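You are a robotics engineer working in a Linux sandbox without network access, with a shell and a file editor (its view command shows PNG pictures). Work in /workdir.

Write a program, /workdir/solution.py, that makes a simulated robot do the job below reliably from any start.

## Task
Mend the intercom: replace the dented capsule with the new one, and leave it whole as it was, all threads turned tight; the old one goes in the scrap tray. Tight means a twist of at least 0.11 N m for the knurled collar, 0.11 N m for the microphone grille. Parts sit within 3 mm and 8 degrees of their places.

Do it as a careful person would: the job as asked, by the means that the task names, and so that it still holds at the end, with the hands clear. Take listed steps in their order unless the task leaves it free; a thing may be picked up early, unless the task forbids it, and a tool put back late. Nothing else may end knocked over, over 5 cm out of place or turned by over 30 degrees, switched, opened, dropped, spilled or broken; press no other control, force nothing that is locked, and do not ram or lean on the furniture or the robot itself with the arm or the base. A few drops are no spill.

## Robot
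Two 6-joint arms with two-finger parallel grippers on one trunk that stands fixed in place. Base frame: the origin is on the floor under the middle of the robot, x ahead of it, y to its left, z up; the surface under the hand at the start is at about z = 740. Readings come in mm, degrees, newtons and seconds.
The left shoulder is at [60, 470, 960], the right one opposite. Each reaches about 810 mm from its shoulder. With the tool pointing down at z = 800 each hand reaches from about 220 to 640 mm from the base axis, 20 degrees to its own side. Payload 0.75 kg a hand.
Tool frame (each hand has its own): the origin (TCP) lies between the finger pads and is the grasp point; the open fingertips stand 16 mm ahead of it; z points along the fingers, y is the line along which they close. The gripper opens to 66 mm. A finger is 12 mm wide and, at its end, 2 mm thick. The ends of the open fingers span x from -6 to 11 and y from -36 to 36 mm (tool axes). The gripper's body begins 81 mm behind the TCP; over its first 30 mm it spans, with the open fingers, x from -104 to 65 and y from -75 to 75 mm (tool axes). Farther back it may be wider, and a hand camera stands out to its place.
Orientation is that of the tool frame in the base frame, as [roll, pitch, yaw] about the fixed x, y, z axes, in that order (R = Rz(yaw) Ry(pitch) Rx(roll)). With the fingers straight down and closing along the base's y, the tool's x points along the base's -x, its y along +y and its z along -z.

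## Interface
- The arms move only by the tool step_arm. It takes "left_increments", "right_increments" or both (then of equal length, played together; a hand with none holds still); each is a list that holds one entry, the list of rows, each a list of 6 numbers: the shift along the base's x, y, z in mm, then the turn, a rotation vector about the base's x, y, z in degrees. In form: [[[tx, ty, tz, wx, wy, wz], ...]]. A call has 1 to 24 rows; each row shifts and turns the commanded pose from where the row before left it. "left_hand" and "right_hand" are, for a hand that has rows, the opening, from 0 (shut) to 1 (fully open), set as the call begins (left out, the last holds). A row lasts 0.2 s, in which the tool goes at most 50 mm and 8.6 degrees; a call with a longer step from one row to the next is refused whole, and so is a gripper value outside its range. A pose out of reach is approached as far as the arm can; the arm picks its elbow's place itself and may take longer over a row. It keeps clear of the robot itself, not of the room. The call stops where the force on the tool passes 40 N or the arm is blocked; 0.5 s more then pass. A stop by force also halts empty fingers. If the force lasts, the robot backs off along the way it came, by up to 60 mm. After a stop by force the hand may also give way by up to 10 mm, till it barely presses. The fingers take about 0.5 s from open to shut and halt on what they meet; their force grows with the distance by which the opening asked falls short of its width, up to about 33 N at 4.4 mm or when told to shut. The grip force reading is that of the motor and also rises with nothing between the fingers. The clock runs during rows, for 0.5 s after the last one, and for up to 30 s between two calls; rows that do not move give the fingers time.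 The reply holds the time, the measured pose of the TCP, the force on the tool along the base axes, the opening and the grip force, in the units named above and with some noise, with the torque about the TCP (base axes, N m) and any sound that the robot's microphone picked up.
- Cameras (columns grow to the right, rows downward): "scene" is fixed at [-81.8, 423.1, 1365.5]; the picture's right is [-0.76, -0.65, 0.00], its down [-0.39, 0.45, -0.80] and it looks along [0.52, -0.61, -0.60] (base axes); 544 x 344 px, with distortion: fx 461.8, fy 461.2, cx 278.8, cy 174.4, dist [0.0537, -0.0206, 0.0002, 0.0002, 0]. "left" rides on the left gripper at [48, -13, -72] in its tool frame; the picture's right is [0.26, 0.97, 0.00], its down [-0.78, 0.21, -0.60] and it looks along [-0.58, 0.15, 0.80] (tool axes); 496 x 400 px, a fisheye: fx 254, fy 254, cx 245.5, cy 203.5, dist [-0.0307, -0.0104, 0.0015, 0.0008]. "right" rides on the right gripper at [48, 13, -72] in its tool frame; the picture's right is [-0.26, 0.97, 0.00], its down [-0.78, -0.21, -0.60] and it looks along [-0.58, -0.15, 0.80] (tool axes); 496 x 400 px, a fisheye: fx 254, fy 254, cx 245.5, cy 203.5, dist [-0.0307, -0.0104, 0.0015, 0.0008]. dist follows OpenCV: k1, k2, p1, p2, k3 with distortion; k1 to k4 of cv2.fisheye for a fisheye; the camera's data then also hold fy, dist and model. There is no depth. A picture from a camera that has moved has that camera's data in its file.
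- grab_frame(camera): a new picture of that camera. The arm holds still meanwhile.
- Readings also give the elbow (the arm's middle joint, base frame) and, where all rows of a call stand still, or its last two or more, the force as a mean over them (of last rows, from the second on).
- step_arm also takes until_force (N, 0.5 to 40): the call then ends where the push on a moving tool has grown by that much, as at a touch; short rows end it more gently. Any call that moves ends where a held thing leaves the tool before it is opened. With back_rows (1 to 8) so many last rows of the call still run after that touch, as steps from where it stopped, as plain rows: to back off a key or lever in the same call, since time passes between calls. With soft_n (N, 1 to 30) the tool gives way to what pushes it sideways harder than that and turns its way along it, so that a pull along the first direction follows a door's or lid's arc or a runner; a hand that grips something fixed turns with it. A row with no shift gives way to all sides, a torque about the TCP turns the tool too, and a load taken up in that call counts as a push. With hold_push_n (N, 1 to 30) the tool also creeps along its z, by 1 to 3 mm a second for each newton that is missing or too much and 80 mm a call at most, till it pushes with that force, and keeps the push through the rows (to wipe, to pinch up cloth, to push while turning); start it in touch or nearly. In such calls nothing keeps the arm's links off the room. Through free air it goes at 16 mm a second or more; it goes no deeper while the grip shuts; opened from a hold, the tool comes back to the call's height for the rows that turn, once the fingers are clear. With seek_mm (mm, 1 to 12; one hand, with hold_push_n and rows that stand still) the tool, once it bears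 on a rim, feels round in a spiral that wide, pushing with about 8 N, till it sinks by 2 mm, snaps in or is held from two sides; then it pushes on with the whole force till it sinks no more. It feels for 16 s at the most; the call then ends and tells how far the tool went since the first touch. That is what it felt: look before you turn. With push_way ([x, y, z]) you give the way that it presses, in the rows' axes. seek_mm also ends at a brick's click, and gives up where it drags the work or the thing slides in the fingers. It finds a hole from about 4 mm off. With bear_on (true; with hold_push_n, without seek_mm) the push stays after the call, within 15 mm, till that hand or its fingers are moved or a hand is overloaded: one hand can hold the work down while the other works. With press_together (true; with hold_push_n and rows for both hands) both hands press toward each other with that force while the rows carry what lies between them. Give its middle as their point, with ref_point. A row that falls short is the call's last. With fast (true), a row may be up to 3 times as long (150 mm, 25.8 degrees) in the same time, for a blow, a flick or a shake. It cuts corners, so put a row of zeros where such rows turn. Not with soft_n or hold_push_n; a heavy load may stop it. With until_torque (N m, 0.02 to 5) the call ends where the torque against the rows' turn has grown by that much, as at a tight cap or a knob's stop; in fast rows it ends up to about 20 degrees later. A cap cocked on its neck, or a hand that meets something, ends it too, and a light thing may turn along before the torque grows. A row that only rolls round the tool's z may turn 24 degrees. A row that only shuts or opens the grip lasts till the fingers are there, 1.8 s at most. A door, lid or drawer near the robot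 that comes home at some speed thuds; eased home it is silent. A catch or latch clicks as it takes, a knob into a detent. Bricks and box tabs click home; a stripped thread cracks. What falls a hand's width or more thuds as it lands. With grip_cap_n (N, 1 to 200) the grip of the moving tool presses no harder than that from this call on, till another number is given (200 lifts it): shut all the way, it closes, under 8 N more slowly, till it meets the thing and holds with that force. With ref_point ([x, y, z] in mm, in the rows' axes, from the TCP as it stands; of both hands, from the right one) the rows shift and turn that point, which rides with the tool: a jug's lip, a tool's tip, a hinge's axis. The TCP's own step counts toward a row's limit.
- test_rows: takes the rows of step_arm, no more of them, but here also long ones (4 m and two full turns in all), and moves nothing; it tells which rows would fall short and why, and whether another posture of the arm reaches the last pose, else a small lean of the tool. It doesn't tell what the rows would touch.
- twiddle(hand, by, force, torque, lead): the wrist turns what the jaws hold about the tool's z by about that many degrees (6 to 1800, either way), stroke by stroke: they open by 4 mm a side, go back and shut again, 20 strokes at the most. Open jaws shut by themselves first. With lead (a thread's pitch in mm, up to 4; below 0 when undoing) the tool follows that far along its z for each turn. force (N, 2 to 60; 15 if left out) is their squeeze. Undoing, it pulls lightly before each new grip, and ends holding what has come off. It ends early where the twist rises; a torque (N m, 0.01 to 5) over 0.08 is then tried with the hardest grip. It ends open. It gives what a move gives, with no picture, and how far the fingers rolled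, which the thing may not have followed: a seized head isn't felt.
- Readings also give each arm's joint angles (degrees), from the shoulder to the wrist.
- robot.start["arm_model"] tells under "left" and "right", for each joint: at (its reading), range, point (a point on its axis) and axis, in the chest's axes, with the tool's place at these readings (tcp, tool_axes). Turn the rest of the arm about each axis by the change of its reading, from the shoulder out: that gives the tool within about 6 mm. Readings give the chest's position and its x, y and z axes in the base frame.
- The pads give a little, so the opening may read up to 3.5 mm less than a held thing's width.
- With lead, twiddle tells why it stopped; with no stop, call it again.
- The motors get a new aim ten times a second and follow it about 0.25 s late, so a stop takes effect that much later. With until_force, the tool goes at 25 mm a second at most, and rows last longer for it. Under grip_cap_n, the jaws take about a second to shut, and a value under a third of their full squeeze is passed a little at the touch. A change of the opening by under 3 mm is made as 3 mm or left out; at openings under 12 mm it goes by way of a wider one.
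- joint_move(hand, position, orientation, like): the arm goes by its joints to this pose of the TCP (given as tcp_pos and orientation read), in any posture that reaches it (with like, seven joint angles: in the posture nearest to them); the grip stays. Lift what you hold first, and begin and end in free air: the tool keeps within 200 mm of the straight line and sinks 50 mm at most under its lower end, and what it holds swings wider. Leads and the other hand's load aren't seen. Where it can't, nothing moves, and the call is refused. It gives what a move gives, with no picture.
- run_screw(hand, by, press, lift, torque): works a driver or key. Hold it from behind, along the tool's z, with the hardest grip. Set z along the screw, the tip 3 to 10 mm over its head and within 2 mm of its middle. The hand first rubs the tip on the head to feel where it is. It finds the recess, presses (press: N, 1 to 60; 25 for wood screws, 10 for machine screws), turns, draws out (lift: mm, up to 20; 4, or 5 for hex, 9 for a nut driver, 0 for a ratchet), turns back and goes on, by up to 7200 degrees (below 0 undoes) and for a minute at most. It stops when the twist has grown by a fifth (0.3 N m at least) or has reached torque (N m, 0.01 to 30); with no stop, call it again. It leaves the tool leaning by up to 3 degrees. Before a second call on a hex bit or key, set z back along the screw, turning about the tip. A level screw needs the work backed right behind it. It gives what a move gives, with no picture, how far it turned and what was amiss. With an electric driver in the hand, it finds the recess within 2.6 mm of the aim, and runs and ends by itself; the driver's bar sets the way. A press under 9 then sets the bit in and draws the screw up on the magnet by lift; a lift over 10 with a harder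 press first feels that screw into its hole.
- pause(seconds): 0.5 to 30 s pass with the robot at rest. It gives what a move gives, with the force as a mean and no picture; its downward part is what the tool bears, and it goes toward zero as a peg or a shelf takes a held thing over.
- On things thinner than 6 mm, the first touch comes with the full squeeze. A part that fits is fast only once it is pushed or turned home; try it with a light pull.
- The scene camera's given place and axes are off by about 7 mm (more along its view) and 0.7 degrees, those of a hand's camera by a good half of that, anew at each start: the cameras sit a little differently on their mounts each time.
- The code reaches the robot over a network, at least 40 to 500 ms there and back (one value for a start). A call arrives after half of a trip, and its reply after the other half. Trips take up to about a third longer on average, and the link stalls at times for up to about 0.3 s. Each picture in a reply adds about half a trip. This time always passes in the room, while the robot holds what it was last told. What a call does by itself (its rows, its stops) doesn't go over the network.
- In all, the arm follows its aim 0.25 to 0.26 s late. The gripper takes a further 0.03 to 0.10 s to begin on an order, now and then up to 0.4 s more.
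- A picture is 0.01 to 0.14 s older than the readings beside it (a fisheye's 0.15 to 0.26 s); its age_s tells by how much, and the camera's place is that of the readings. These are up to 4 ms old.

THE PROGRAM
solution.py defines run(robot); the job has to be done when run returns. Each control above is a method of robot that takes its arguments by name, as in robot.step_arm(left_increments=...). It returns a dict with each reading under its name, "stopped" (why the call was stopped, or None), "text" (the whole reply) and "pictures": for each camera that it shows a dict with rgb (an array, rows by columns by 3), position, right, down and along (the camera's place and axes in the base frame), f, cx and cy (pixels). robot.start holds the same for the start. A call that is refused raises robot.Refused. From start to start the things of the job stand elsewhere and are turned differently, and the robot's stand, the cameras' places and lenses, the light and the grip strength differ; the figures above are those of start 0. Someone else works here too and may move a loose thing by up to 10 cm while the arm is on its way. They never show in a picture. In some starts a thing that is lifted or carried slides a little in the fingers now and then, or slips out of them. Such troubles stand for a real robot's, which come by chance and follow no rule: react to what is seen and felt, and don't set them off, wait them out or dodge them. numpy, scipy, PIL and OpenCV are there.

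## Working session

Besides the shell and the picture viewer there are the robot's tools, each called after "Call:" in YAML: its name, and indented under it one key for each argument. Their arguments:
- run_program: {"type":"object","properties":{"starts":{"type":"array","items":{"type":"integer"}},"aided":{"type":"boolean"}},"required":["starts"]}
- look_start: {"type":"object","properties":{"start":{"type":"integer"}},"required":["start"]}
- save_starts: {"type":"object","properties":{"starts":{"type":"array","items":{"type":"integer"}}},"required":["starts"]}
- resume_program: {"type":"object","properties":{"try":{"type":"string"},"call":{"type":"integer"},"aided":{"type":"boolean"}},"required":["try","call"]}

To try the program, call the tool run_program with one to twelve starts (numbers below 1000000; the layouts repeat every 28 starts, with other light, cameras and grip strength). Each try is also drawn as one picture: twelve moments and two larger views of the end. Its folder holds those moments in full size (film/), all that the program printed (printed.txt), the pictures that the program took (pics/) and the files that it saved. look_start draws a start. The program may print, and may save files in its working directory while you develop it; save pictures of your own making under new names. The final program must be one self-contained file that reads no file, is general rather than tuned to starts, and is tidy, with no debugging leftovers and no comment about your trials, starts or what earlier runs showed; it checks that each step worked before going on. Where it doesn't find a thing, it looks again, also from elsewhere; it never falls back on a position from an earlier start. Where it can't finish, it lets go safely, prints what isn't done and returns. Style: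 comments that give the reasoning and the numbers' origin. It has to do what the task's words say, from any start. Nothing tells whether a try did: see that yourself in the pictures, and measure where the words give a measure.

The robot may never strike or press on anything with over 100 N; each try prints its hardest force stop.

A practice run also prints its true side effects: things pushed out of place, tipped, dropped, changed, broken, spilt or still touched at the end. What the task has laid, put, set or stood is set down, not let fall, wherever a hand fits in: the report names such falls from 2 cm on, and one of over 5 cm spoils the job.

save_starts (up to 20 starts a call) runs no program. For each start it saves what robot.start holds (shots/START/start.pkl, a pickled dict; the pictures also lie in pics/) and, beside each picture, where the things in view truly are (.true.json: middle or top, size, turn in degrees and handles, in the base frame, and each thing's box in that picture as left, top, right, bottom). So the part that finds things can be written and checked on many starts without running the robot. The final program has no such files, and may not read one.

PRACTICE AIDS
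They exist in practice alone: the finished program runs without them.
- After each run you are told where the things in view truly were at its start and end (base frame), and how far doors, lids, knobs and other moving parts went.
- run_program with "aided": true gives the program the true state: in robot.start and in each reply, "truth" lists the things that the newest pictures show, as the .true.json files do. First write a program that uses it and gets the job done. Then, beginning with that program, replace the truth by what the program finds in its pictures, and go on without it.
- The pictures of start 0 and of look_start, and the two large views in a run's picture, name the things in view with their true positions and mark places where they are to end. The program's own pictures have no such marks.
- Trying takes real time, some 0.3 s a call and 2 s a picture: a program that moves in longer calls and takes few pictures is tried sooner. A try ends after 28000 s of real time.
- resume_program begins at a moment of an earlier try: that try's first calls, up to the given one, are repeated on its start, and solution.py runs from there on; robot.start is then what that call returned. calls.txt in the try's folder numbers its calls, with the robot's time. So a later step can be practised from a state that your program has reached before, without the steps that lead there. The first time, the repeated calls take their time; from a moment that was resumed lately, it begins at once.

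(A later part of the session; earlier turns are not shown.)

```bash
cd /workdir; sed -n 1,480p solution.py
```

```text
"""Mends the intercom: takes its microphone apart, swaps the dented capsule for the new one and builds it up again.

The arm's readings are off by millimetres and degrees, so the hand's camera guides every move: each part
is a turned body whose outline is fitted to the picture, and that same picture shows the fingers and
what they hold. Each step checks its result, and is tried again from whatever state a mishap has left.
Lengths are in mm, angles in degrees, forces in N.
"""
from contextlib import suppress
from copy import copy
from functools import partial

import numpy as np
import cv2
from scipy import ndimage
from scipy.spatial.transform import Rotation

X, Y, UP = np.eye(3)
DOWN = np.diag([-1., 1., -1.])      # tool axes with the fingers straight down


def turn(vector):
    """Rotation matrix of a rotation vector in degrees."""
    return Rotation.from_rotvec(np.asarray(vector, float), degrees=True).as_matrix()


def turn_of(matrix):
    """Rotation vector, in degrees, of a rotation matrix."""
    return Rotation.from_matrix(matrix).as_rotvec(degrees=True)


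def squared(axes):
    """The rotation nearest to some rounded axes."""
    return Rotation.from_matrix(axes).as_matrix()


def wrap(degrees):
    return (degrees + 180) % 360 - 180


def heading(v):
    """The bearing of a vector seen from above, in degrees."""
    return float(np.degrees(np.arctan2(v[1], v[0])))


def flat(v):
    return np.asarray(v, float) * [1, 1, 0]


def norm(v):
    return float(np.linalg.norm(v))


def unit(v):
    v = np.asarray(v, float)
    return v / (np.linalg.norm(v, axis=-1, keepdims=True) + 1e-12)


def swing(a, b):
    """The smallest rotation that takes direction a to direction b."""
    a, b = unit(a), unit(b)
    axis = np.cross(a, b)
    return turn(unit(axis) * np.degrees(np.arctan2(norm(axis), a @ b)))


def angle(a, b):
    return float(np.degrees(np.arccos(np.clip(unit(a) @ unit(b), -1, 1))))


def across(axis):
    """Two unit vectors that are square to the axis and to each other."""
    u = unit(np.cross(axis, [0, 1, 0] if abs(axis[1]) < 0.8 else [1, 0, 0]))
    return u, np.cross(axis, u)


# ---------------------------------------------------------------- pictures

# Hue (degrees) and range of strength of each colour, measured in the plane of log(R/G) and log(B/G)
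# with the grey mat as its origin. That takes out the light, the shadows and the camera's cast.
COLOURS = {'blue': (122, 0.22, 1), 'green': (-150, 0.22, 1), 'red': (-3, 0.7, 2), 'orange': (-37, 0.75, 2),
           'brown': (-52, 0.5, 1), 'brass': (-74, 0.45, 1), 'yellow': (-80, 1.1, 2)}


class View:
    """A picture from a hand's fisheye camera. R and t place the camera in the frame that is worked in."""

    def __init__(self, picture, R, t, grey=0.):
        self.R, self.t = R, np.array(t, float)
        self.f = np.array([picture['f'], picture['fy']], float)
        self.c = np.array([picture['cx'], picture['cy']], float)
        self.k = np.asarray(picture['dist'], float)
        self.rgb = np.asarray(picture['rgb'], np.float32)
        self.smooth = cv2.GaussianBlur(self.rgb, (0, 0), 0.6)
        log = np.log(self.smooth + 6)
        tint = np.dstack([log[..., 0] - log[..., 1], log[..., 2] - log[..., 1], log.mean(2)])
        self.tint, self.maps, self.slopes = (tint - grey).astype(np.float32), {}, None
        # The lens's image circle ends about 255 px from the centre.
        v, u = np.indices(self.rgb.shape[:2])
        self.hidden = np.hypot(u - self.c[0], v - self.c[1]) > 250

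    def bend(self, off):
        """The lens's radial factor, so many radians off its axis."""
        k, s = self.k, off * off
        return 1 + s * (k[0] + s * (k[1] + s * (k[2] + s * k[3])))

    def project(self, points):
        p = (np.asarray(points, float) - self.t) @ self.R
        side = np.hypot(p[..., 0], p[..., 1]) + 1e-9
        off = np.arctan2(side, p[..., 2])
        return self.c + self.f * p[..., :2] * (off * self.bend(off) / side)[..., None]

    def rays(self, pixels):
        p = (np.asarray(pixels, float) - self.c) / self.f
        off = side = np.hypot(p[..., 0], p[..., 1]) + 1e-9
        for _ in range(8):
            off = side / self.bend(off)
        return np.concatenate([p * (np.sin(off) / side)[..., None], np.cos(off)[..., None]], -1) @ self.R.T

    def on_plane(self, pixels, point):
        """Where the pixels' rays meet the level plane through a point."""
        rays = self.rays(pixels)
        return self.t + rays * ((point[2] - self.t[2]) / rays[..., 2])[..., None]

    def shows(self, pixels, margin=3):
        """Which of the pixels lie in the picture, and not behind a finger."""
        h, w = self.hidden.shape
        u, v = np.moveaxis(np.round(np.clip(pixels, -1, [w, h])).astype(int), -1, 0)
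        inside = (u >= margin) & (u < w - margin) & (v >= margin) & (v < h - margin)
        return inside & ~self.hidden[np.clip(v, 0, h - 1), np.clip(u, 0, w - 1)]

    def sample(self, pixels, image=None):
        """The picture's colours at fractional pixels."""
        image = self.smooth if image is None else image
        listed = np.asarray(pixels, np.float32).reshape(-1, 2)
        # remap wants a block of under 32768 rows and columns, so the list is folded.
        block = np.concatenate([listed, np.zeros((-len(listed) % 256 or 256, 2), np.float32)]).reshape(-1, 256, 2)
        out = cv2.remap(image, block, None, cv2.INTER_LINEAR, borderMode=cv2.BORDER_REPLICATE)
        return out.reshape((-1,) + image.shape[2:])[:len(listed)].reshape(pixels.shape[:-1] + image.shape[2:])

    def likeness(self, colour):
        """A picture of how much each pixel has this colour, from 0 to 1."""
        if colour not in self.maps:
            u, v, light = np.moveaxis(self.tint, 2, 0)
            if colour == 'black':       # under a quarter of the mat's brightness, which no shadow reaches
                like = np.clip(2 * (-1.0 - light), 0, 1)
            elif colour == 'steel':     # has no colour of its own; it shows against the plain mat, but may mirror it
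                like = (1 - 0.7 * self.mat()) * np.exp(-0.5 * (np.hypot(u, v) / 0.12) ** 2)
            else:
                hue, low, high = COLOURS[colour]
                off = wrap(np.degrees(np.arctan2(v, u)) - hue)
                strong = np.interp(np.hypot(u, v), [low / 2, low, high, 1.3 * high], [0, 1, 1, 0])
                like = strong * np.exp(-0.5 * (off / 13) ** 2)
            self.maps[colour] = (like * ~self.hidden).astype(np.float32)
        return self.maps[colour]

    def mat(self):
        """The pixels that show the bare mat: the largest stretch of grey without an edge in it."""
        if 'mat' not in self.maps:
            tint = cv2.GaussianBlur(self.tint, (0, 0), 1.0)
            slope = np.sqrt(sum((cv2.Sobel(tint, cv2.CV_32F, *d, ksize=3) ** 2).sum(2) for d in ((1, 0), (0, 1)))) / 8
            u, v, light = np.moveaxis(tint, 2, 0)
            plain = (slope < 0.022) & (np.hypot(u, v) < 0.14) & (light > -1.3) & ~self.hidden
            # Grain leaves specks in the mat and gaps in faint edges; both are closed.
            plain = ndimage.binary_opening(ndimage.median_filter(plain, 3), np.ones((5, 5)))
            labels, _ = ndimage.label(plain)
            sizes = np.bincount(labels.ravel(), minlength=2)
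            sizes[0] = 0
            self.maps['mat'] = (labels == sizes.argmax()) & plain
        return self.maps['mat']

    def response(self, pixels, normals):
        """How strongly the picture changes along the normals at these pixels, from 0 to 1."""
        if self.slopes is None:
            soft = cv2.GaussianBlur(self.rgb, (0, 0), 1.0)
            gx, gy = (cv2.Sobel(soft, cv2.CV_32F, *d, ksize=3) / 4 / (np.linalg.norm(soft, axis=2, keepdims=True) + 40)
                      for d in ((1, 0), (0, 1)))
            tensor = np.stack([(gx * gx).sum(2), (gx * gy).sum(2), (gy * gy).sum(2)], -1)
            size = tensor[..., 0] + tensor[..., 2]
            # Doubled-angle form: an edge counts for its direction, and texture cancels out.
            self.slopes = (np.stack([tensor[..., 0] - tensor[..., 2], 2 * tensor[..., 1]], -1)
                           / (size + 0.07 ** 2)[..., None] * ~self.hidden[..., None]).astype(np.float32)
        slope = self.sample(pixels, self.slopes)
        x, y = normals[..., 0], normals[..., 1]
        return np.maximum(slope[..., 0] * (x * x - y * y) + slope[..., 1] * 2 * x * y, 0) ** 2

    def edges(self, pixels, normals, reach, sign=0):
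        """Searches each normal for the clearest colour step; gives its offset (px) and contrast.

        sign +1 takes only steps that brighten along the normal, -1 only those that darken.
        """
        steps = np.arange(-reach - 1.5, reach + 1.51, 0.5)
        along = normals[:, ::-1] * [1, -1]
        line = pixels[:, None] + steps[None, :, None] * normals[:, None]
        colour = sum(self.sample(line + k * along[:, None]) for k in (-1, 0, 1)) / 3
        step = colour[:, 4:] - colour[:, :-4]
        size = np.linalg.norm(step, axis=2)
        # Contrast is counted against the local brightness, so that edges in shadow count too.
        contrast = size / (np.linalg.norm(colour[:, 2:-2], axis=2) + 40) * (sign * step.sum(2) >= 0)
        offsets = steps[2:-2]
        peak = (size[:, 1:-1] >= size[:, :-2]) & (size[:, 1:-1] > size[:, 2:])
        score = np.sqrt(contrast[:, 1:-1]) * peak * np.exp(-0.5 * (offsets[1:-1] / (0.8 * reach)) ** 2)
        i, best = np.arange(len(pixels)), score.argmax(1) + 1
        before, here, after = size[i, best - 1], size[i, best], size[i, best + 1]
        fine = 0.25 * (before - after) / np.minimum(before - 2 * here + after, -1e-6)
        return offsets[best] + np.clip(fine, -0.5, 0.5), contrast[i, best] * (score.max(1) > 0)


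# ---------------------------------------------------------------- the hand cameras

OPEN = 66.      # between the open pads
TIP = 16.       # the fingertips stand this far ahead of the TCP
# The right camera's nominal place and axes in the tool frame; the left one is its mirror image.
MOUNT_AT = np.array([48.3, 12.9, -72.])
MOUNT_AXES = np.array([[-0.2559, -0.7758, -0.5768], [0.9667, -0.2052, -0.1528], [0.0002, -0.5967, 0.8025]])
# Three straight edges of each finger (back, end, pad) as the hand's own camera sees them, measured
# in its pictures: two points each, in tool axes, y counted outward from the pad. The finger on the
# camera's side comes first.
FINGER_EDGES = np.array([
    [[[8.16, 2.04, 15.11], [15.07, 17.0, -19.51]],
     [[6.75, -0.04, 15.93], [1.69, -0.14, 15.64]],
     [[-2.47, 0.06, 13.91], [-22.38, 5.5, -40.67]]],
    [[[8.14, 2.3, 14.75], [15.21, 16.83, -19.69]],
     [[6.77, -0.01, 15.9], [1.71, -0.12, 15.67]],
     [[-2.51, 0.12, 13.83], [-22.6, 5.9, -40.62]]]])


class Mount:
    """Where a hand's camera truly sits on its gripper; its own fingers serve as the gauge."""

    def __init__(self, hand):
        self.side = 1 if hand == 'right' else -1
        mirror = np.diag([1, self.side, 1])
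        self.nominal = mirror @ squared(MOUNT_AXES) @ np.diag([self.side, 1, 1]), mirror @ MOUNT_AT
        (self.R, self.t), self.grey = self.nominal, 0.

    def fingers(self, width):
        """The ends of the six finger edges at this opening."""
        ends = FINGER_EDGES.copy()
        ends[..., 1] = (ends[..., 1] + width / 2) * np.array([1, -1])[:, None, None] * self.side
        return ends

    def finger_lines(self, view, width):
        """Points on the finger edges, their pixels, and their normals toward the dark finger."""
        points, tangents = [], []
        for finger, ends in zip((self.side, -self.side), self.fingers(width)):
            for (a, b), count in zip(ends, (25, 6, 40)):
                points.append(a + (b - a) * np.linspace(0, 1, count)[:, None])
                tangents.append(np.tile(finger * unit(b - a), (count, 1)))
        points = np.concatenate(points)
        pixels = view.project(points)
        normals = unit(view.project(points + 0.1 * np.concatenate(tangents)) - pixels)[:, ::-1] * [1, -1]
        inward = np.tile(np.repeat([-1, 1, 1], (25, 6, 40)), 2)
        return points, pixels, normals * inward[:, None]

    def calibrate(self, picture):
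        """Fits the mount to a picture of the open fingers, and takes the mat's grey from it."""
        R, t = self.nominal
        view = View(picture, R, t)
        tints = view.tint[~view.hidden]     # the brighter half of the picture is nearly all mat
        self.grey = np.median(tints[tints[:, 2] > np.median(tints[:, 2])], 0)
        # A search over three times the mounts' scatter comes first, then a fit to the edges.
        points, _, normals = (a[::2] for a in self.finger_lines(view, OPEN))
        grid = np.stack(np.meshgrid(*[np.arange(-12., 13, step) for step in (1, 1, 2)]), -1).reshape(-1, 3)
        pixels, light = view.project(points - grid[:, None]), np.log(view.smooth.mean(2) + 10)
        darker = view.sample(pixels - 2.5 * normals, light) - view.sample(pixels + 2.5 * normals, light)
        error = np.r_[grid[np.clip(darker, -0.5, 0.5).mean(1).argmax()], 0, 0, 0]
        prior = 1 / np.r_[4, 4, 4, 0.3, 0.3, 0.3] ** 2      # the mounts' stated scatter, mm and degrees
        for reach in (5, 3, 2, 2):
            view.R, view.t = turn(error[3:]) @ R, t + error[:3]
            points, pixels, normals = self.finger_lines(view, OPEN)
            gap, contrast = view.edges(pixels, normals, reach, -1)
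            moves = list(np.eye(3)) + [np.cross(a, points - view.t) * np.pi / 180 for a in np.eye(3)]
            A = np.stack([((view.project(points - 0.05 * m) - pixels) * normals).sum(1) / 0.05 for m in moves], 1)
            weight, change = (contrast > 0.25) & view.shows(pixels), np.zeros(6)
            for scale in np.geomspace(0.5 * reach, 0.15 * reach, 5):
                w = 0.5 * weight / (1 + ((gap - A @ change) / scale) ** 2)
                change = np.linalg.solve(A.T @ (A * w[:, None]) + np.diag(prior), A.T @ (w * gap) - prior * error)
            error = error + change
        self.R, self.t = turn(error[3:]) @ R, t + error[:3]

    def view(self, picture, width):
        """The picture in tool axes, with the fingers blanked out."""
        view = View(picture, self.R, self.t, self.grey)
        mask = np.zeros(view.hidden.shape, np.uint8)
        for finger, (back, end, pad) in zip((self.side, -self.side), self.fingers(width)):
            y = finger * width / 2
            corners = np.array([[10, y, TIP], end[1], pad[0], pad[1] + 0.55 * (pad[1] - pad[0]),
                                [20, y + finger * 60, -70], [36, y + finger * 30, -45], back[1], back[0]])
            rim = np.concatenate([np.linspace(a, b, 8) for a, b in zip(corners, np.roll(corners, -1, 0))])
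            cv2.fillPoly(mask, [np.round(view.project(rim)).astype(np.int32)], 1)
        view.hidden = view.hidden | (cv2.dilate(mask, np.ones((5, 5), np.uint8)) > 0)
        return view


# ---------------------------------------------------------------- round things

class Shape:
    """A turned body. The profile (radius, height in mm) runs from the foot outward and up.

    marks are further circles that show as a line: creases and changes of colour. mouth is the radius
    of a hole in its foot. paint gives, for each colour, some circles on the surface that have it;
    the first colour is the most telling.
    """

    def __init__(self, profile, marks=(), plain=(), mouth=0., **paint):
        self.profile, self.paint, self.mouth = np.array(profile, float), paint, mouth
        self.marks = np.array([*marks] + [(mouth, 0)] * (mouth > 0), float).reshape(-1, 2)
        self.plain = set(plain)     # corners (2 i) and faces (2 i + 1) whose outline does not show
        self.radius, self.height = self.profile.max(0)
        self.run = np.diff(self.profile, axis=0)        # along each face of the profile, and square to it
        self.out = unit(self.run[:, ::-1] * [1, -1])
        # The section, drawn at 4 px a mm and pared a little, tells what lies inside the body.
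        section = np.zeros((int(4 * self.height) + 5, int(4 * self.radius) + 5), np.uint8)
        cv2.fillPoly(section, [np.round(4 * self.profile + [0, 2]).astype(np.int32)], 1)
        self.section = cv2.erode(section, np.ones((3, 3), np.uint8)) > 0

    def holds(self, points):
        h, w = self.section.shape
        u = np.round(4 * np.hypot(points[..., 0], points[..., 1])).astype(int)
        v = np.round(4 * points[..., 2] + 2).astype(int)
        return self.section[np.clip(v, 0, h - 1), np.minimum(u, w - 1)]

    def facing(self, point):
        """The outward direction of the face nearest to a point (radius, height)."""
        offsets = point - self.profile[:-1]
        share = np.clip((offsets * self.run).sum(1) / (self.run ** 2).sum(1), 0, 1)
        return self.out[np.linalg.norm(offsets - share[:, None] * self.run, axis=1).argmin()]

    def outline(self, eye, spacing):
        """Points and tangents of the lines seen from the eye (own axes), spacing px apart."""
        off, bearing = np.hypot(eye[0], eye[1]) + 1e-9, np.arctan2(eye[1], eye[0])
        run, out, found = self.run, self.out, []

        def step(r, z):
            return spacing * max(np.hypot(off, eye[2] - z), r) / 254

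        def circle(r, z):
            a = np.linspace(0, 2 * np.pi, max(int(2 * np.pi * r / step(r, z)), 12), endpoint=False)
            c, s = np.cos(a + bearing), np.sin(a + bearing)
            return np.cos(a), np.c_[r * c, r * s, np.full(len(a), z)], np.c_[-s, c, 0 * a]

        for i, (r, z) in enumerate(self.profile[:-1]):
            before = i - 1 if i or np.allclose(self.profile[0], self.profile[-1]) else None
            convex = before is not None and run[before, 0] * run[i, 1] - run[before, 1] * run[i, 0] > 0
            if r > 0 and convex and 2 * i not in self.plain:
                cos, points, tangents = circle(r, z)
                faces = [n[0] * (off * cos - r) + n[1] * (eye[2] - z) > 0 for n in (out[before], out[i])]
                rim = faces[0] != faces[1]
                found.append((points[rim], tangents[rim]))
            cos = (r - out[i, 1] * (eye[2] - z) / out[i, 0]) / off if out[i, 0] > 0.05 else 2
            if abs(cos) < 1 and 2 * i + 1 not in self.plain:
                count = int(norm(run[i]) * 0.6 / step(r, z)) + 1
                rz = self.profile[i] + run[i] * (np.arange(count)[:, None] + 0.5) / count
                for a in (bearing + np.arccos(cos), bearing - np.arccos(cos)):
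                    lift = np.array([[np.cos(a), np.sin(a), 0], [0, 0, 1]])
                    found.append((rz @ lift, np.tile(unit(run[i]) @ lift, (count, 1))))
        found += [circle(r, z)[1:] for r, z in self.marks] + [(np.zeros((0, 3)),) * 2]
        return np.concatenate([f[0] for f in found]), np.concatenate([f[1] for f in found])


class Body:
    """Shapes stacked on one axis, as (shape, height), with the place of the foot and the axis."""

    def __init__(self, stack, foot, axis=UP):
        self.stack = [(stack, 0.)] if isinstance(stack, Shape) else list(stack)
        self.foot, self.axis = np.array(foot, float), unit(axis)
        self.profile = np.concatenate([shape.profile + [0, z] for shape, z in self.stack])
        self.radius, self.height = self.profile.max(0)
        self.middle = self.at(self.height / 2)

    def at(self, height):
        return self.foot + self.axis * height

    def moved(self, R, t):
        return Body(self.stack, R @ self.foot + t, R @ self.axis)

    def axes(self):
        return np.array(across(self.axis) + (self.axis,))

    def lowest(self):
        """The height of its lowest point."""
        return self.foot[2] + (self.profile @ [-norm(self.axis[:2]), self.axis[2]]).min()

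    def hides(self, points, eye):
        """Which of the points have this body between them and the eye."""
        axes = self.axes()
        points, eye = (points - self.foot) @ axes.T, (eye - self.foot) @ axes.T
        reach = np.r_[np.arange(0.8, 12, 0.8), np.arange(12, 150, 2.5)]
        way = points[:, None] + unit(eye - points)[:, None] * reach[None, :, None]
        return np.any([shape.holds(way - UP * z).any(1) for shape, z in self.stack], 0)

    def visible(self, view, points, others):
        seen = view.shows(view.project(points))
        for body in (self,) + tuple(others):
            seen[seen] = ~body.hides(points[seen], view.t)
        return seen

    def coat(self, view, others=()):
        """Its visible patches of paint, as (colour, points), but for faces that are seen edge on or that glare."""
        a = np.linspace(0, 2 * np.pi, 16, endpoint=False)
        circle, patches = np.c_[np.cos(a), np.sin(a)] @ self.axes()[:2], []
        for shape, base in self.stack:
            for colour, circles in shape.paint.items():
                points = np.concatenate([self.at(base + z) + r * circle for r, z in circles])
                normals = np.concatenate([r * circle + z * self.axis for r, z in map(shape.facing, circles)])
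                glare = view.sample(view.project(points))[:, 1] > 240
                points = points[((unit(view.t - points) * normals).sum(1) > 0.2) & ~glare]
                patches.append((colour, points[self.visible(view, points, others)]))
        return [(colour, points) for colour, points in patches if len(points) > 2]

    def outline(self, view, others=(), spacing=2.5):
        """The visible lines: points, their pixels, and their normals in the picture."""
        axes = self.axes()
        eye = axes @ (view.t - self.foot)
        found = [shape.outline(eye - UP * z, spacing) for shape, z in self.stack]
        points = np.concatenate([f[0] + UP * z for f, (_, z) in zip(found, self.stack)]) @ axes + self.foot
        tangents = np.concatenate([f[1] for f in found]) @ axes
        seen = self.visible(view, points, others)
        points, pixels = points[seen], view.project(points[seen])
        return points, pixels, unit(view.project(points + 0.1 * tangents[seen]) - pixels)[:, ::-1] * [1, -1]


def painted(view, coat, move=lambda points: points):
    """How well the picture has the colours of a coat, from 0 to 1."""
    shares = [view.sample(view.project(move(points)), view.likeness(colour)).mean(-1) for colour, points in coat]
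    return np.average(shares, 0, [len(points) ** 0.5 for _, points in coat]) if shares else 0.


def fit(view, body, shift=10., tilt=3., others=(), reaches=(5, 3, 2, 1.5)):
    """Moves the body till its outline lies on the edges in the picture.

    shift (mm) and tilt (degrees, about each axis) tell how far it may be from where it is given;
    each is one number or three. The answer carries `support`, the share of its outline that met an
    edge, and `match`, the geometric mean of that and of how well the colours agree.
    """
    prior = 1 / np.r_[shift * np.ones(3), tilt * np.ones(3)] ** 2
    total, now, support = np.zeros(6), Body(body.stack, body.foot, body.axis), 0.
    for reach in reaches:
        points, pixels, normals = now.outline(view, others)
        if len(points) < 15:
            support = 0.
            break
        gap, contrast = view.edges(pixels, normals, reach)
        moves = list(np.eye(3)) + [np.cross(a, points - now.middle) * np.pi / 180 for a in np.eye(3)]
        A = np.stack([((view.project(points + 0.05 * m) - pixels) * normals).sum(1) / 0.05 for m in moves], 1)
        weight, change = np.clip((contrast - 0.025) / 0.15, 0, 1), np.zeros(6)
        for scale in np.geomspace(0.6 * reach, 0.25 * reach, 6):
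            # Neighbouring points share their errors, so each counts as good to about 1 px only.
            w = weight / (1 + ((gap - A @ change) / scale) ** 2) ** 2
            change = np.linalg.solve(A.T @ (A * w[:, None]) + np.diag(prior), A.T @ (w * gap) - prior * total)
        total += change
        axis = turn(change[3:]) @ now.axis
        now = Body(body.stack, now.middle + change[:3] - axis * body.height / 2, axis)
        support = float(np.mean((np.abs(gap - A @ change) < 0.7) & (weight > 0.1)))
    now.support, now.match = support, float(np.sqrt(support * painted(view, now.coat(view, others))))
    return now


def slide(view, body, spans, others=(), keep=3):
    """Tries the body at all sums of some shifts, each given as (step, steps to either side).

    Gives the best few that lie apart, as (score, body).
    """
    points, _, normals = body.outline(view, others, 4)
    if len(points) < 8:
        return [(0., body)]
    points, normals = (a[::len(points) // 120 + 1] for a in (points, normals))
    counts = np.stack(np.meshgrid(*[np.arange(-n, n + 1) for _, n in spans]), -1).reshape(-1, 1, len(spans))
    shifts = counts @ np.array([step for step, _ in spans], float)
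    pixels = view.project(points + shifts)
    score = view.response(pixels, normals).mean(1) + 0.5 * painted(view, body.coat(view, others), shifts.__add__)
    best = []
    for _ in range(keep):
        i = score.argmax()
        best.append((score[i], Body(body.stack, body.foot + shifts[i, 0], body.axis)))
        score[np.linalg.norm(pixels[:, ::8] - pixels[i, ::8], axis=2).mean(1) < 3] = -1
    return best


def search(view, body, radius, depth=0., shift=10., tilt=3., others=(), plane=UP):
    """Like fit, for a body that may be radius mm away in a plane (given by its normal) and depth mm along the sight.
```

```bash
cd /workdir; sed -n 480,980p solution.py
```

```text
    """Like fit, for a body that may be radius mm away in a plane (given by its normal) and depth mm along the sight.

    The depth should be short, since a rim that is near looks much like a wider one farther off.
    """
    sight = body.middle - view.t
    pace = 1.3 * norm(sight) / view.f[0]
    spans = [(pace * a, int(np.ceil(radius / pace))) for a in across(plane)]
    spans.append((0.03 * sight, int(np.ceil(depth / (0.03 * norm(sight))))))
    tries = [fit(view, b, shift, tilt, others, (3, 2, 1.5)) for _, b in slide(view, body, spans, others)]
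    return max(tries, key=lambda b: b.support + b.match)


def gaping(view, body):
    """The contrast round the mouth of a body that seems to stand on its head: over 0.1 if it does, else 0."""
    a = np.linspace(0, 2 * np.pi, 32, endpoint=False)
    circle = np.c_[np.cos(a), np.sin(a)] @ body.axes()[:2] * body.stack[0][0].mouth
    pixels = view.project(body.foot + circle)
    contrast = view.edges(pixels, unit(view.project(body.foot + 1.01 * circle) - pixels), 1.5, 1)[1]
    return float(np.percentile(contrast, 35))


def resting(stack, table):
    """The ways in which a body can rest on the table: upright, on its head, and on its side. A ring has no head."""
    def laid(axis):
        return Body(stack, UP * (table - Body(stack, 0 * UP, axis).lowest()), axis)

    ends = [UP] if laid(UP).height < laid(UP).radius / 2 else [UP, -UP]
    side = min((turn([0, t, 0]) @ UP for t in range(80, 110)), key=lambda axis: laid(axis).middle[2])
    return [laid(axis) for axis in ends + [turn(UP * yaw) @ side for yaw in range(0, 360, 20)]]


def find(view, stack, table, allowed, others=(), high=6.):
    """Looks for a body on the table, or so high over it, starting from the patches of its colours; best fit first."""
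    poses, tries, seeds = resting(stack, table), [], []
    size = view.f[0] * poses[0].radius / (view.t[2] - table)        # px, roughly
    for colour in list(poses[0].stack[0][0].paint)[:2]:
        patch = cv2.GaussianBlur(view.likeness(colour), (0, 0), 0.3 * size)
        rows, columns = np.nonzero((patch == ndimage.maximum_filter(patch, int(2 * size))) & (patch > 0.08))
        pixels = np.c_[columns, rows][np.argsort(-patch[rows, columns])]
        pixels = pixels[view.rays(pixels)[:, 2] < -0.5]
        seeds += [pixel for pixel in pixels if allowed(view.on_plane(pixel, poses[0].middle))][:4]
    for pixel in seeds:
        for pose in poses:
            body = pose.moved(np.eye(3), view.on_plane(pixel, pose.middle) - pose.middle)
            pace = 2 * norm(body.middle - view.t) / view.f[0]
            steps = int(0.6 * max(body.radius, body.height) / pace) + 1
            tries += slide(view, body, [(pace * a, steps) for a in np.eye(3)[:2]], others, 1)
    tries.sort(key=lambda t: -t[0])
    found = [search(view, body, 3, 8, 10, (2, 2, 10), others)
             for way in (1, 0, -1) for _, body in [t for t in tries if round(t[1].axis[2]) == way][:3]]
    for body in found:
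        # The stand is blue, and black in its own shade, so in front of it these two colours tell nothing.
        behind = view.on_plane(view.project([body.middle]), UP * table)
        if any(other.hides(behind, view.t)[0] for other in others):
            coat = [patch for patch in body.coat(view, others) if patch[0] not in ('blue', 'black')]
            body.match = float(np.sqrt(body.support * painted(view, coat)))
        gap = body.lowest() - table
        body.match -= 0.015 * max(-gap - 8, gap - high, 0)      # it must not float
        # Head and foot have much the same outline. A mouth tells them apart; else upright is likelier.
        if body.axis[2] < -0.5:
            body.match += -0.05 if not body.stack[0][0].mouth else 0.2 if gaping(view, body) > 0.05 else -0.2
    return sorted(found, key=lambda body: -body.match)


# ---------------------------------------------------------------- the parts

class Part(Shape):
    """A shape that gets handled.

    seat: the height of its foot over the stand's foot; entry: the same where the close fit begins.
    thread: by how much a threaded part rests higher before it is screwed down.
    grip: where the pads take it, over its own foot.
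    x: where its axis lies across the pads, in tool axes; what gets turned must lie on the tool's axis.
    force, shut: the squeeze in N and the opening asked; the foam and the rubber go out of round in a harder grip.
    """

    def __init__(self, name, *shape, seat, entry, grip, x, thread=0., force=200., shut=0., **paint):
        super().__init__(*shape, **paint)
        self.name, self.seat, self.entry, self.thread = name, seat, entry, thread
        self.grip, self.x, self.force, self.shut = grip, x, force, shut
        self.opening = min(2 * self.radius + 17, 66.)
        # Let go at a little over half the lean that would topple it, it rocks back onto its foot.
        self.slant = min(0.55 * heading([self.height / 2, self.profile[1, 0]]), 25)


# Profiles measured in hand-camera pictures from many sides (radius, height in mm).
STAND = Shape([(0, 0), (55.7, 0.6), (56, 9.1), (24.7, 15.7), (18.8, 21.7), (24.6, 54.3), (24.6, 62), (0, 62)],
              [(23.9, 19.6), (56, 9.1)], range(7, 13), blue=[(52, 10), (42, 12.2), (32, 14.3)])
BOSS = Shape([(0, 0), (20.5, 0), (21.1, 4.6), (19, 6), (0, 6)], (), (2, 5, 6))
SOCKET = Shape([(0, 0), (14, 0), (13.7, 7.1), (8.2, 7.1), (8.2, 1), (0, 1)], [(8.2, 7.15)], (2, 6))
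BARE = [(STAND, 0), (BOSS, 62), (SOCKET, 68)]
OLD = Part('dented capsule',
           [(0, 0), (7.7, 0), (7.7, 7), (13.1, 7), (13, 8.1), (10.2, 8.6), (9.8, 30.2), (0, 30.2)], [(9.2, 30.3)],
           seat=69, entry=76, grip=21.5, x=4, brown=[(10.1, 17), (10, 25), (6, 30.2)], black=[(7.7, 3), (4, 0)])
NEW = Part('new capsule',
           [(0, 0), (7.9, 0), (7.9, 7), (13.1, 7), (12.8, 8), (10.2, 8.6), (10.2, 28.9), (7.5, 31), (0, 31)],
           [(7.2, 31), (10.3, 19.4), (10.2, 23.9)], seat=69, entry=76, grip=17, x=3,
           yellow=[(4, 31)], black=[(7.9, 3), (4, 0)], blue=[(10.2, 21.6)], brass=[(11.7, 8.3), (11, 7)])
RING = Part('shock ring', [(10.4, 0), (13.5, 0), (13.4, 5.5), (10.4, 5.7), (10.4, 0)],
            seat=78, entry=100, grip=6.5, x=4, shut=22.5, orange=[(13.5, 2.7), (12, 5.6), (12, 0)])
COLLAR = Part('knurled collar',
              [(14, 0), (17.9, 0), (17.8, 18.3), (10.4, 19.4), (10.4, 16), (14, 16), (14, 0)], (), (0, 10),
              seat=68, entry=85, grip=12, x=0, thread=2.3,
              brass=[(17.9, 6), (17.9, 13), (15.5, 18.7), (12.5, 19.1), (16, 0)])
FILTER = Part('pop filter', [(0, 0), (17.2, 0), (16.9, 16.2), (14, 21.1), (0, 21.6)],
              mouth=10.6, seat=88, entry=100, grip=11, x=3, force=10., shut=31.,
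              yellow=[(17.1, 8), (11, 21.3), (5, 21.5), (14, 0)])
GRILLE = Part('grille', [(0, 0), (25.1, 0), (25.1, 47.3), (22.5, 54.5), (0, 57)], [(22.3, 54.7), (25.1, 0)], (2, 7),
              mouth=21.6, seat=62, entry=68, grip=27, x=0, thread=2.3,
              steel=[(25.1, 10), (25.1, 25), (25.1, 40), (18, 55), (9, 56), (23.3, 0)])
STACKING = [(OLD, NEW), (RING,), (COLLAR,), (FILTER,), (GRILLE,)]       # as the leaflet shows it


# ---------------------------------------------------------------- the arms

JOINTS = [0, 1, 3, 4, 5, 6]     # the third of the seven readings is no joint
ROLL = 160.                     # the last joint's range, less a margin of 15 degrees
TOOL = 200.                     # from the wrist to the TCP
REACH = 585.                    # from the shoulder to the wrist; at 606 mm the elbow is straight and has no control
# N m for each degree that a joint trails its aim, found by pressing on the table.
STIFF = np.array([0.75, 4.6, 4.0, 0.18, 0.65, 0.18])
SAG = np.array([0.4, 1.5, 1.2, 1., 1., 0.5])    # by so many degrees each joint's sag changes with posture and load


class Trouble(Exception):
    """A step did not work; the text tells what is amiss."""


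class Lost(Trouble):
    """A thing is not where it should be."""

    def __init__(self, shape):
        super().__init__(f'the {getattr(shape, "name", "microphone")} is not where it was')


def row_between(start, goal):
    """The row of step_arm that leads from one pose to another."""
    return np.r_[goal[0] - start[0], turn_of(goal[1] @ start[1].T)]


class Arm:
    """One arm. Poses are (position, axes) as read, with the axes corrected by `lean`.

    Each joint trails its aim by a sag, plus or minus a slack that depends on the way it last
    went. Both are measured here and added to the aim, so that short moves run straight.
    """

    def __init__(self, robot, hand):
        self.robot, self.hand, self.model = robot, hand, robot.start['arm_model'][hand]
        self.mount, self.tilt = Mount(hand), np.zeros(3)
        self.side = self.mount.side     # the left arm is a mirror image, so its last joint counts the other way
        self.shoulder = np.array(self.model['point'][1]) + robot.start['chest position']
        self.slack = np.array([0.1, 0.6, 0.35, 0.1, 0.2, 0.15])     # degrees, till measure_slack has run
        self.sag, self.way = np.zeros(6), np.zeros(6)
        self.usual = self.sag, self.slack
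        self.aim, self.heard = None, ''
        self.read(robot.start)

    def read(self, reply):
        self.reply = reply
        self.heard += ' '.join(line for line in reply.get('text', '').splitlines() if line.startswith('heard'))
        value = {key[len(self.hand) + 1:]: reply[key] for key in reply if key.startswith(self.hand + '_')}
        self.p = np.array(value['tcp_pos'], float)
        self.R_read = Rotation.from_euler('xyz', value['orientation'], degrees=True).as_matrix()
        self.q = self.joints_for(self.p, self.R_read, np.array(value['joint angles'], float)[JOINTS])
        self.width = float(value['gripper_width'])
        self.force = np.array(value.get('mean force', value['ft_force']), float)
        self.torque = np.array(value['torque'], float)

    def bearing(self, p):
        return heading(p - self.shoulder)

    def lean(self, p):
        """How the tool truly leans from its reading. That stems from the joints, so it swings with the arm."""
        return turn(turn(UP * self.bearing(p)) @ self.tilt)

    @property
    def R(self):
        return self.lean(self.p) @ self.R_read

    def chain(self, q):
        """The tool's position and axes at these joint angles, and the joints' points and axes."""
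        R, t = np.eye(3), np.array(self.robot.start['chest position'], float)
        points, axes = [], []
        for j, reading in zip(JOINTS, q):
            point, axis = np.array(self.model['point'][j]), unit(self.model['axis'][j])
            points.append(R @ point + t)
            axes.append(R @ axis)
            step = turn(axis * (reading - self.model['at'][j]))
            R, t = R @ step, t + R @ (point - step @ point)
        tool = squared(np.transpose(self.model['tool_axes']))
        return R @ self.model['tcp'] + t, R @ tool, np.array(points), np.array(axes)

    def joints_for(self, p, R, q):
        """The joint angles nearest to q that give this pose as read (Newton's method)."""
        for _ in range(25):
            at, axes_now, points, axes = self.chain(q)
            miss = np.r_[p - at, turn_of(R @ axes_now.T)]
            if np.abs(miss).max() < 1e-3:
                break
            jacobian = np.c_[np.radians(np.cross(axes, at - points)), axes].T
            step = np.linalg.solve(jacobian.T @ jacobian + 1e-4 * np.eye(6), jacobian.T @ miss)
            q = q + step * min(1, 25 / np.abs(step).max())
        return q

    def sync(self):
        """A joint move sets the commanded pose outright, so that it is known from then on."""
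        for _ in range(3):
            p, R = self.chain(self.q + self.sag)[:2]
            p, orientation = p.round(1), Rotation.from_matrix(R).as_euler('xyz', degrees=True).round(1)
            self.read(self.robot.joint_move(hand=self.hand, position=p.tolist(), orientation=orientation.tolist(),
                                            like=np.insert(self.q, 2, 0).tolist()))
            self.aim, self.way = (p, Rotation.from_euler('xyz', orientation, degrees=True).as_matrix()), np.zeros(6)
            if not self.reply['stopped']:
                return

    def wake(self):
        self.mount.calibrate(self.robot.start['pictures'][self.hand])
        self.sync()
        self.grip(OPEN)

    def rest(self):
        """Goes from free air to a place in front of its shoulder, out of the other arm's way."""
        self.go(flat(self.p) + UP * max(self.p[2], self.shoulder[2]))
        self.go(self.shoulder * [1, 0.9, 1] + [200, 0, 110], DOWN)

    def send(self, goals, **options):
        """Leads the commanded pose through these poses, a row for each; tells if it was stopped.

        The robot takes rows to 0.1 mm and 0.01 degrees, so each makes up for the rounding of the last.
        """
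        rows, aims = [], [self.aim]
        for goal in goals:
            row = row_between(aims[-1], goal)
            limit = 23 if norm(row[:3]) < 0.5 and norm(np.cross(row[3:], goal[1][:, 2])) < 0.05 else 8.4
            for parts in range(int(max(norm(row[:3]) / 48, norm(row[3:]) / limit)) + 1, 0, -1):
                row = row_between(aims[-1], goal) / parts
                shift, spin = row[:3].round(1), row[3:].round(2)
                rows.append([*shift.tolist(), *spin.tolist()])
                aims.append((aims[-1][0] + shift, turn(spin) @ aims[-1][1]))
        for first in range(0, len(rows), 24):
            some = rows[first:first + 24]
            self.read(self.robot.step_arm(**{self.hand + '_increments': [some]}, **options))
            self.aim = aims[first + len(some)]
            if self.reply['stopped'] or 'out of reach' in self.reply['text']:
                self.sync()
                return True
        return False

    def path(self, p, R, pace, spin=8., ease=True):
        """Joint angles along the straight way to a pose, at most pace mm and spin degrees a row.

        The last joint turns on its own, the way round that keeps it in its range.
        """
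        goal = self.lean(p).T @ R
        shift, tip = p - self.p, turn_of(swing(self.R_read[:, 2], goal[:, 2]))

        def along(shares):
            path = [self.q]
            for s in shares:
                path.append(self.joints_for(self.p + s * shift, turn(s * tip) @ self.R_read, path[-1]))

        end = along([0.25, 0.5, 0.75, 1])[-1, 5] + self.side * turn_of(self.R_read.T @ turn(-tip) @ goal)[2]
        end = np.clip(wrap(end), -ROLL - 8, ROLL + 8)
        count = max(norm(shift) / pace, (norm(tip) + abs(end - self.q[5])) / spin, 0.1)
        count = int(np.ceil(count * (1.3 if ease else 1)))
        shares = np.arange(1, count + 1) / count
        if ease:
            # Slowing down at the end lets the joints catch up, so that the miss shows the sag.
            shares = shares + 0.9 * shares ** 2 * (1 - shares)
        path = along(shares)
        path[1:, 5] = self.q[5] + shares * (end - self.q[5])
        return path

    def drawn_in(self, p, R):
        """The place nearest to p, and at its height, at which the elbow stays bent."""
        out = p - TOOL * R[:, 2] - self.shoulder
        return p - unit(flat(out)) * max(norm(flat(out)) - np.sqrt((REACH + 10) ** 2 - out[2] ** 2), 0)

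    def reaches(self, p, R):
        """Whether this pose leaves the joints room for their slack, and keeps the arm off the robot."""
        path = self.path(p, R, 250, 45, ease=False)
        q = path[-1]
        # The wrist keeps 25 degrees from being straight, where its joints would spin.
        if not (25 < q[4] < 118 and abs(q[3]) < 110 and abs(q[5]) < ROLL + 7 and q[1] < self.model['range'][1][1] - 4):
            return False
        poses = [self.aim] + [self.chain(q)[:2] for q in path[1:]]
        rows = [row_between(*pair).tolist() for pair in zip(poses, poses[1:])]
        back = [*(-50 * R[:, 2]).tolist(), 0, 0, 0]     # from there the hand comes, which may be nearer to the trunk
        # The answer lists the rows that would fall short, then gives the reason in brackets.
        return all(f' {len(some)} (' not in self.robot.test_rows(**{self.hand + '_increments': [some]})['text']
                   for some in (rows, rows + [back]))

    def follow(self, path, learn=1., relax=True, **options):
        """Runs the joints along a path; a row of its own first takes up the slack.

        learn is the share of the miss that is put down to sag. relax ends with the aim in the
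        middle of the slack, since a joint that is left at its edge creeps on.
        """
        aims, turned = [], path[0]
        for q in path[1:]:
            back = (np.abs(q - turned) > 0.03) & (np.sign(q - turned) != self.way)
            self.way = np.where(back, np.sign(q - turned), self.way)
            if back.any() and not aims:
                aims.append(turned + self.sag + self.slack * self.way)
            turned = np.where(np.sign(q - turned) == self.way, q, turned)
            aims.append(turned + self.sag + self.slack * self.way)
        way = self.way
        if relax:
            aims += [aims[-1], turned + self.sag]
            self.way = np.zeros(6)
        stopped = self.send([self.chain(q)[:2] for q in aims], **options)
        if not stopped:
            miss = learn * np.abs(way) * (turned - self.q)
            # After a long way the sag is new; after a short one, only the lead for that direction was off.
            change = np.maximum(miss * way / 2, -self.slack) * (np.abs(path[-1] - path[0]).max() < 4)
            sag, slack = self.usual
            # The bounds keep a miss that stems from touching something from being learnt.
            self.sag = np.clip(self.sag + miss - change * way, sag - SAG, sag + SAG)
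            self.slack = np.clip(self.slack + change, 0.5 * slack - 0.05, 1.5 * slack + 0.1).clip(0)
        return stopped

    def go(self, p, R=None, pace=35., spin=7.5, **options):
        if self.follow(self.path(np.asarray(p, float), self.R if R is None else R, pace, spin), **options):
            raise Trouble('the arm was stopped on its way')

    def settle(self, p, R, within=0.5, tip=0 * UP):
        """Goes to a pose in free air, so that a point (tool axes) is right within so many mm, or twice that in z.

        Each joint that moves stops about 0.15 degrees off, by chance. So the last of the miss is
        trimmed away with one joint for each direction, and only with those that are still off.
        """
        force = self.force

        def met():      # in free air, friction changes the force reading by up to 10 N in z, and 25 N sideways
            return norm((self.force - force) * [0.6, 0.6, 1]) > 18

        for _ in range(3):
            if met() or norm(p - self.p) < 2 and norm(turn_of(R @ self.R.T) * [1, 1, 0.3]) < 0.7:
                break
            self.go(p, R, pace=6, learn=0.6)
        for attempt in range(14):
            at = self.p + self.R @ tip
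            _, _, points, axes = self.chain(self.q)
            moves = np.radians(np.cross(axes, at - points))
            # Waist, shoulder and wrist; where the wrist swings the same way as the waist, the forearm's roll instead.
            trim = max([0, 1, 4], [0, 1, 3], key=lambda joints: abs(np.linalg.det(moves[joints])))
            moves = moves[trim]
            step = np.linalg.solve(moves.T, p + R @ tip - at)
            off = np.abs(step) * np.linalg.norm(moves, axis=1) > within * (0.8 + 0.04 * attempt) * np.array([1, 2, 1])
            if not off.any():
                break
            step[off] = np.linalg.lstsq((moves[off] * [1, 1, 1 if off[1] else 0]).T, p + R @ tip - at, rcond=None)[0]
            if met() or norm(p + R @ tip - at) > 10 or self.follow(
                    [self.q, self.q + np.eye(6)[trim].T @ np.clip(step * off, -1, 1)], learn=0.5):
                raise Trouble('the arm does not get to its place')

    def measure_slack(self):
        """Swings all joints by 2.5 degrees to and fro, well beyond their slack."""
        start, misses = self.q, []
        signs = np.array([1, -1, -1, 1, 1, 1])
        for way in (signs, -signs) * 3:
            goal = start + 1.25 * way
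            self.follow(np.linspace(self.q, goal, 7), learn=0.)
            misses.append(goal - self.q)
        to, fro = np.mean(misses[0::2], 0), np.mean(misses[1::2], 0)
        self.slack = np.clip(self.slack + signs * (to - fro) / 2, 0.02, 2)
        self.sag = self.sag + (to + fro) / 2
        self.usual = self.sag, self.slack

    def feel(self, goal, R, step=1.5):
        """Goes toward the goal step by step till it meets something, and tells if it did.

        Friction makes the robot's own force stop fire in free air, so a touch is told instead by
        the tool falling behind by 2.2 mm, or the force rising by 3.5 N over what it was on the way.
        """
        way, q, lags, forces = unit(goal - self.p), self.q, [], []
        for p in np.linspace(self.p, goal, int(norm(goal - self.p) / step) + 2)[1:]:
            q, before = self.joints_for(p, self.lean(p).T @ R, q), q
            stopped = self.follow(np.linspace(before, q, 3), learn=0., relax=False)
            lags.append((p - self.p) @ way)
            forces.append(-self.force @ way)
            if stopped or lags[-1] > 2.2 + np.clip(np.median(lags[:-2] or [0.5]), -1, 1.5) or (
                    len(forces) > 3 and forces[-1] > np.median(forces[1:-1]) + 3.5):
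                return True
        return False

    def push(self, force, start=None):
        """Pushes straight up (N; down if below 0) from the pose as read at the start; tells if stopped.

        A lower aim alone would push aside as well, since the joints differ in stiffness. The
        height and the roll are taken as they are now, so that the force lasts where the work yields.
        """
        p, R = start or (self.p, self.R_read)
        q = np.r_[self.joints_for(flat(p) + UP * self.p[2], R, self.q)[:5], self.q[5]]
        at, _, points, axes = self.chain(q)
        lead = np.cross(axes, at - points)[:, 2] * force / 1000 / STIFF
        self.way = np.zeros(6)
        return self.send([self.chain(q + self.sag + lead + self.slack * np.clip(lead / 0.1, -1, 1))[:2]] * 3)

    def relax(self):
        self.push(0)

    def roll(self, degrees):
        """Turns the last joint alone, which keeps the tool's place and any push."""
        p, R = self.aim
        return self.send([(p, R @ turn(UP * a)) for a in np.linspace(0, degrees, int(abs(degrees) / 20) + 2)[1:]])

    def stir(self, radius):
        """Leads the aim twice round a level circle, rolling to and fro so that friction can't hold it."""
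        p, R = self.aim
        return self.send([(p + radius * min(1, i / 4, (24 - i) / 2) * turn(30 * i * UP) @ X,
                           R @ turn(-15 * np.sin(np.pi * i / 6) * UP)) for i in range(1, 25)])

    def rock(self, vector, pivot):
        """Turns the aim by a rotation vector about a point."""
        (p, R), count = self.aim, int(norm(vector) / 2) + 1
        steps = [turn(vector * (i + 1) / count) for i in range(count)]
        return self.send([(pivot + step @ (p - pivot), step @ R) for step in steps])

    def grip(self, width, force=200.):
        """Opens to this width, or shuts (0) with at most this force."""
        self.send([self.aim], **{self.hand + '_hand': min(width / OPEN, 1.)}, grip_cap_n=force)

    def look(self):
        """A picture from the hand. It is up to 0.26 s old, but each call ends with half a second of rest."""
        picture = self.robot.grab_frame(camera=self.hand)['pictures'][self.hand]
        view, (mount_R, mount_t) = self.mount.view(picture, self.width), self.mount.nominal
        R = squared(np.transpose([picture['right'], picture['down'], picture['along']])) @ mount_R.T
        view.read = R, picture['position'] - R @ mount_t
        return self.placed(view)

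    def placed(self, view):
        """Puts the camera where the reading that came with its picture, and the lean, have it."""
        view.tool = R, p = self.lean(view.read[1]) @ view.read[0], view.read[1]
        view.R, view.t = R @ self.mount.R, R @ self.mount.t + p
        return view


# ---------------------------------------------------------------- the table

CELL = 5.       # mm; the grid covers all of the table that the right hand can reach
GRID = np.stack(np.meshgrid(np.arange(50, 750, CELL), np.arange(-800, 400, CELL), [0.], indexing='ij'), -1)[:, :, 0]
SLOPE, HALF, DEEP = np.radians(54), 210., 195.      # the leaflet's lean, half its width and its depth


def from_above(view, image, z):
    """A picture laid on the grid at height z, and the cells that it shows from steeper than 30 degrees."""
    points = GRID + UP * z
    pixels = view.project(points)
    shown = view.shows(pixels) & (unit(view.t - points)[..., 2] > 0.5)
    return view.sample(pixels, image.astype(np.float32)) * shown, shown


def find_slab(views, colour, size, z):
    """A flat oblong of one colour: the share of it that was seen, its middle and its turn."""
    maps = [from_above(view, view.likeness(colour), z) for view in views]
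    votes = sum(np.minimum(4 * like, 2) - shown for like, shown in maps) / np.maximum(sum(m[1] for m in maps), 1)
    offsets = np.stack(np.meshgrid(*[CELL * np.arange(-22, 23)] * 2, [0.], indexing='ij'), -1)[:, :, 0]
    best = (-1, None, 0)
    for yaw in range(0, 180, 6):
        out = (np.abs(offsets @ turn(UP * yaw))[..., :2] - np.array(size) / 2).max(2)
        inside, around = np.clip(0.5 - out / CELL, 0, 1), (out > 5) * (out < 20) * 1.
        # The colour must end at the oblong's edges, which rules out larger things.
        score = (cv2.filter2D(votes, -1, inside) - cv2.filter2D(np.maximum(votes, 0), -1, around)) / inside.sum()
        best = max(best, (score.max(), GRID.reshape(-1, 3)[score.argmax()] + UP * z, yaw), key=lambda b: b[0])
    return best


def find_mic(view, stack, table):
    """Tries the whole microphone at each large blue patch. The leaflet's drawings of it fit far worse."""
    labels, count = ndimage.label(cv2.GaussianBlur(view.likeness('blue'), (0, 0), 1.5) > 0.4)
    found = []
    for label in range(1, count + 1):
        pixels = np.argwhere(labels == label)[:, ::-1]
        if len(pixels) > 600 and view.rays(pixels)[:, 2].max() < -0.4:
            points = view.on_plane(pixels, UP * (table + 12))
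            middle = flat(points.min(0) + points.max(0)) / 2
            found.append(search(view, Body(stack, middle + UP * table), 25, 20, tilt=2))
    return found


def button_bearing(view, foot):
    """Where the red button lies on the stand, as a bearing from the axis; None if it is hidden."""
    a = np.radians(np.arange(0, 360, 1.5))
    points = foot + np.stack([np.c_[r * np.cos(a), r * np.sin(a), 0 * a + 13] for r in np.arange(32, 50, 2.)])
    pixels = view.project(points)
    u, v, _ = np.moveaxis(view.sample(pixels, view.tint), 2, 0)
    red = ((u > 0.45) & (v > -0.3 * u) & view.shows(pixels)).mean(0)
    if red.sum() < 3:
        return None
    return heading([red @ np.cos(a), red @ np.sin(a)])


def find_leaflet(views, mic):
    """The middle of the leaflet's foot, and its turn. The pictures show mat round its face, but none through it."""
    heights = (0, 25, 50)
    maps = [np.any([from_above(view, view.mat(), mic[2] + z) for view in views], 0) for z in heights]
    offsets = np.stack(np.meshgrid(*[CELL * np.arange(-54, 55)] * 2, [0.], indexing='ij'), -1)[:, :, 0]
    best = (-np.inf, None, 0)
```

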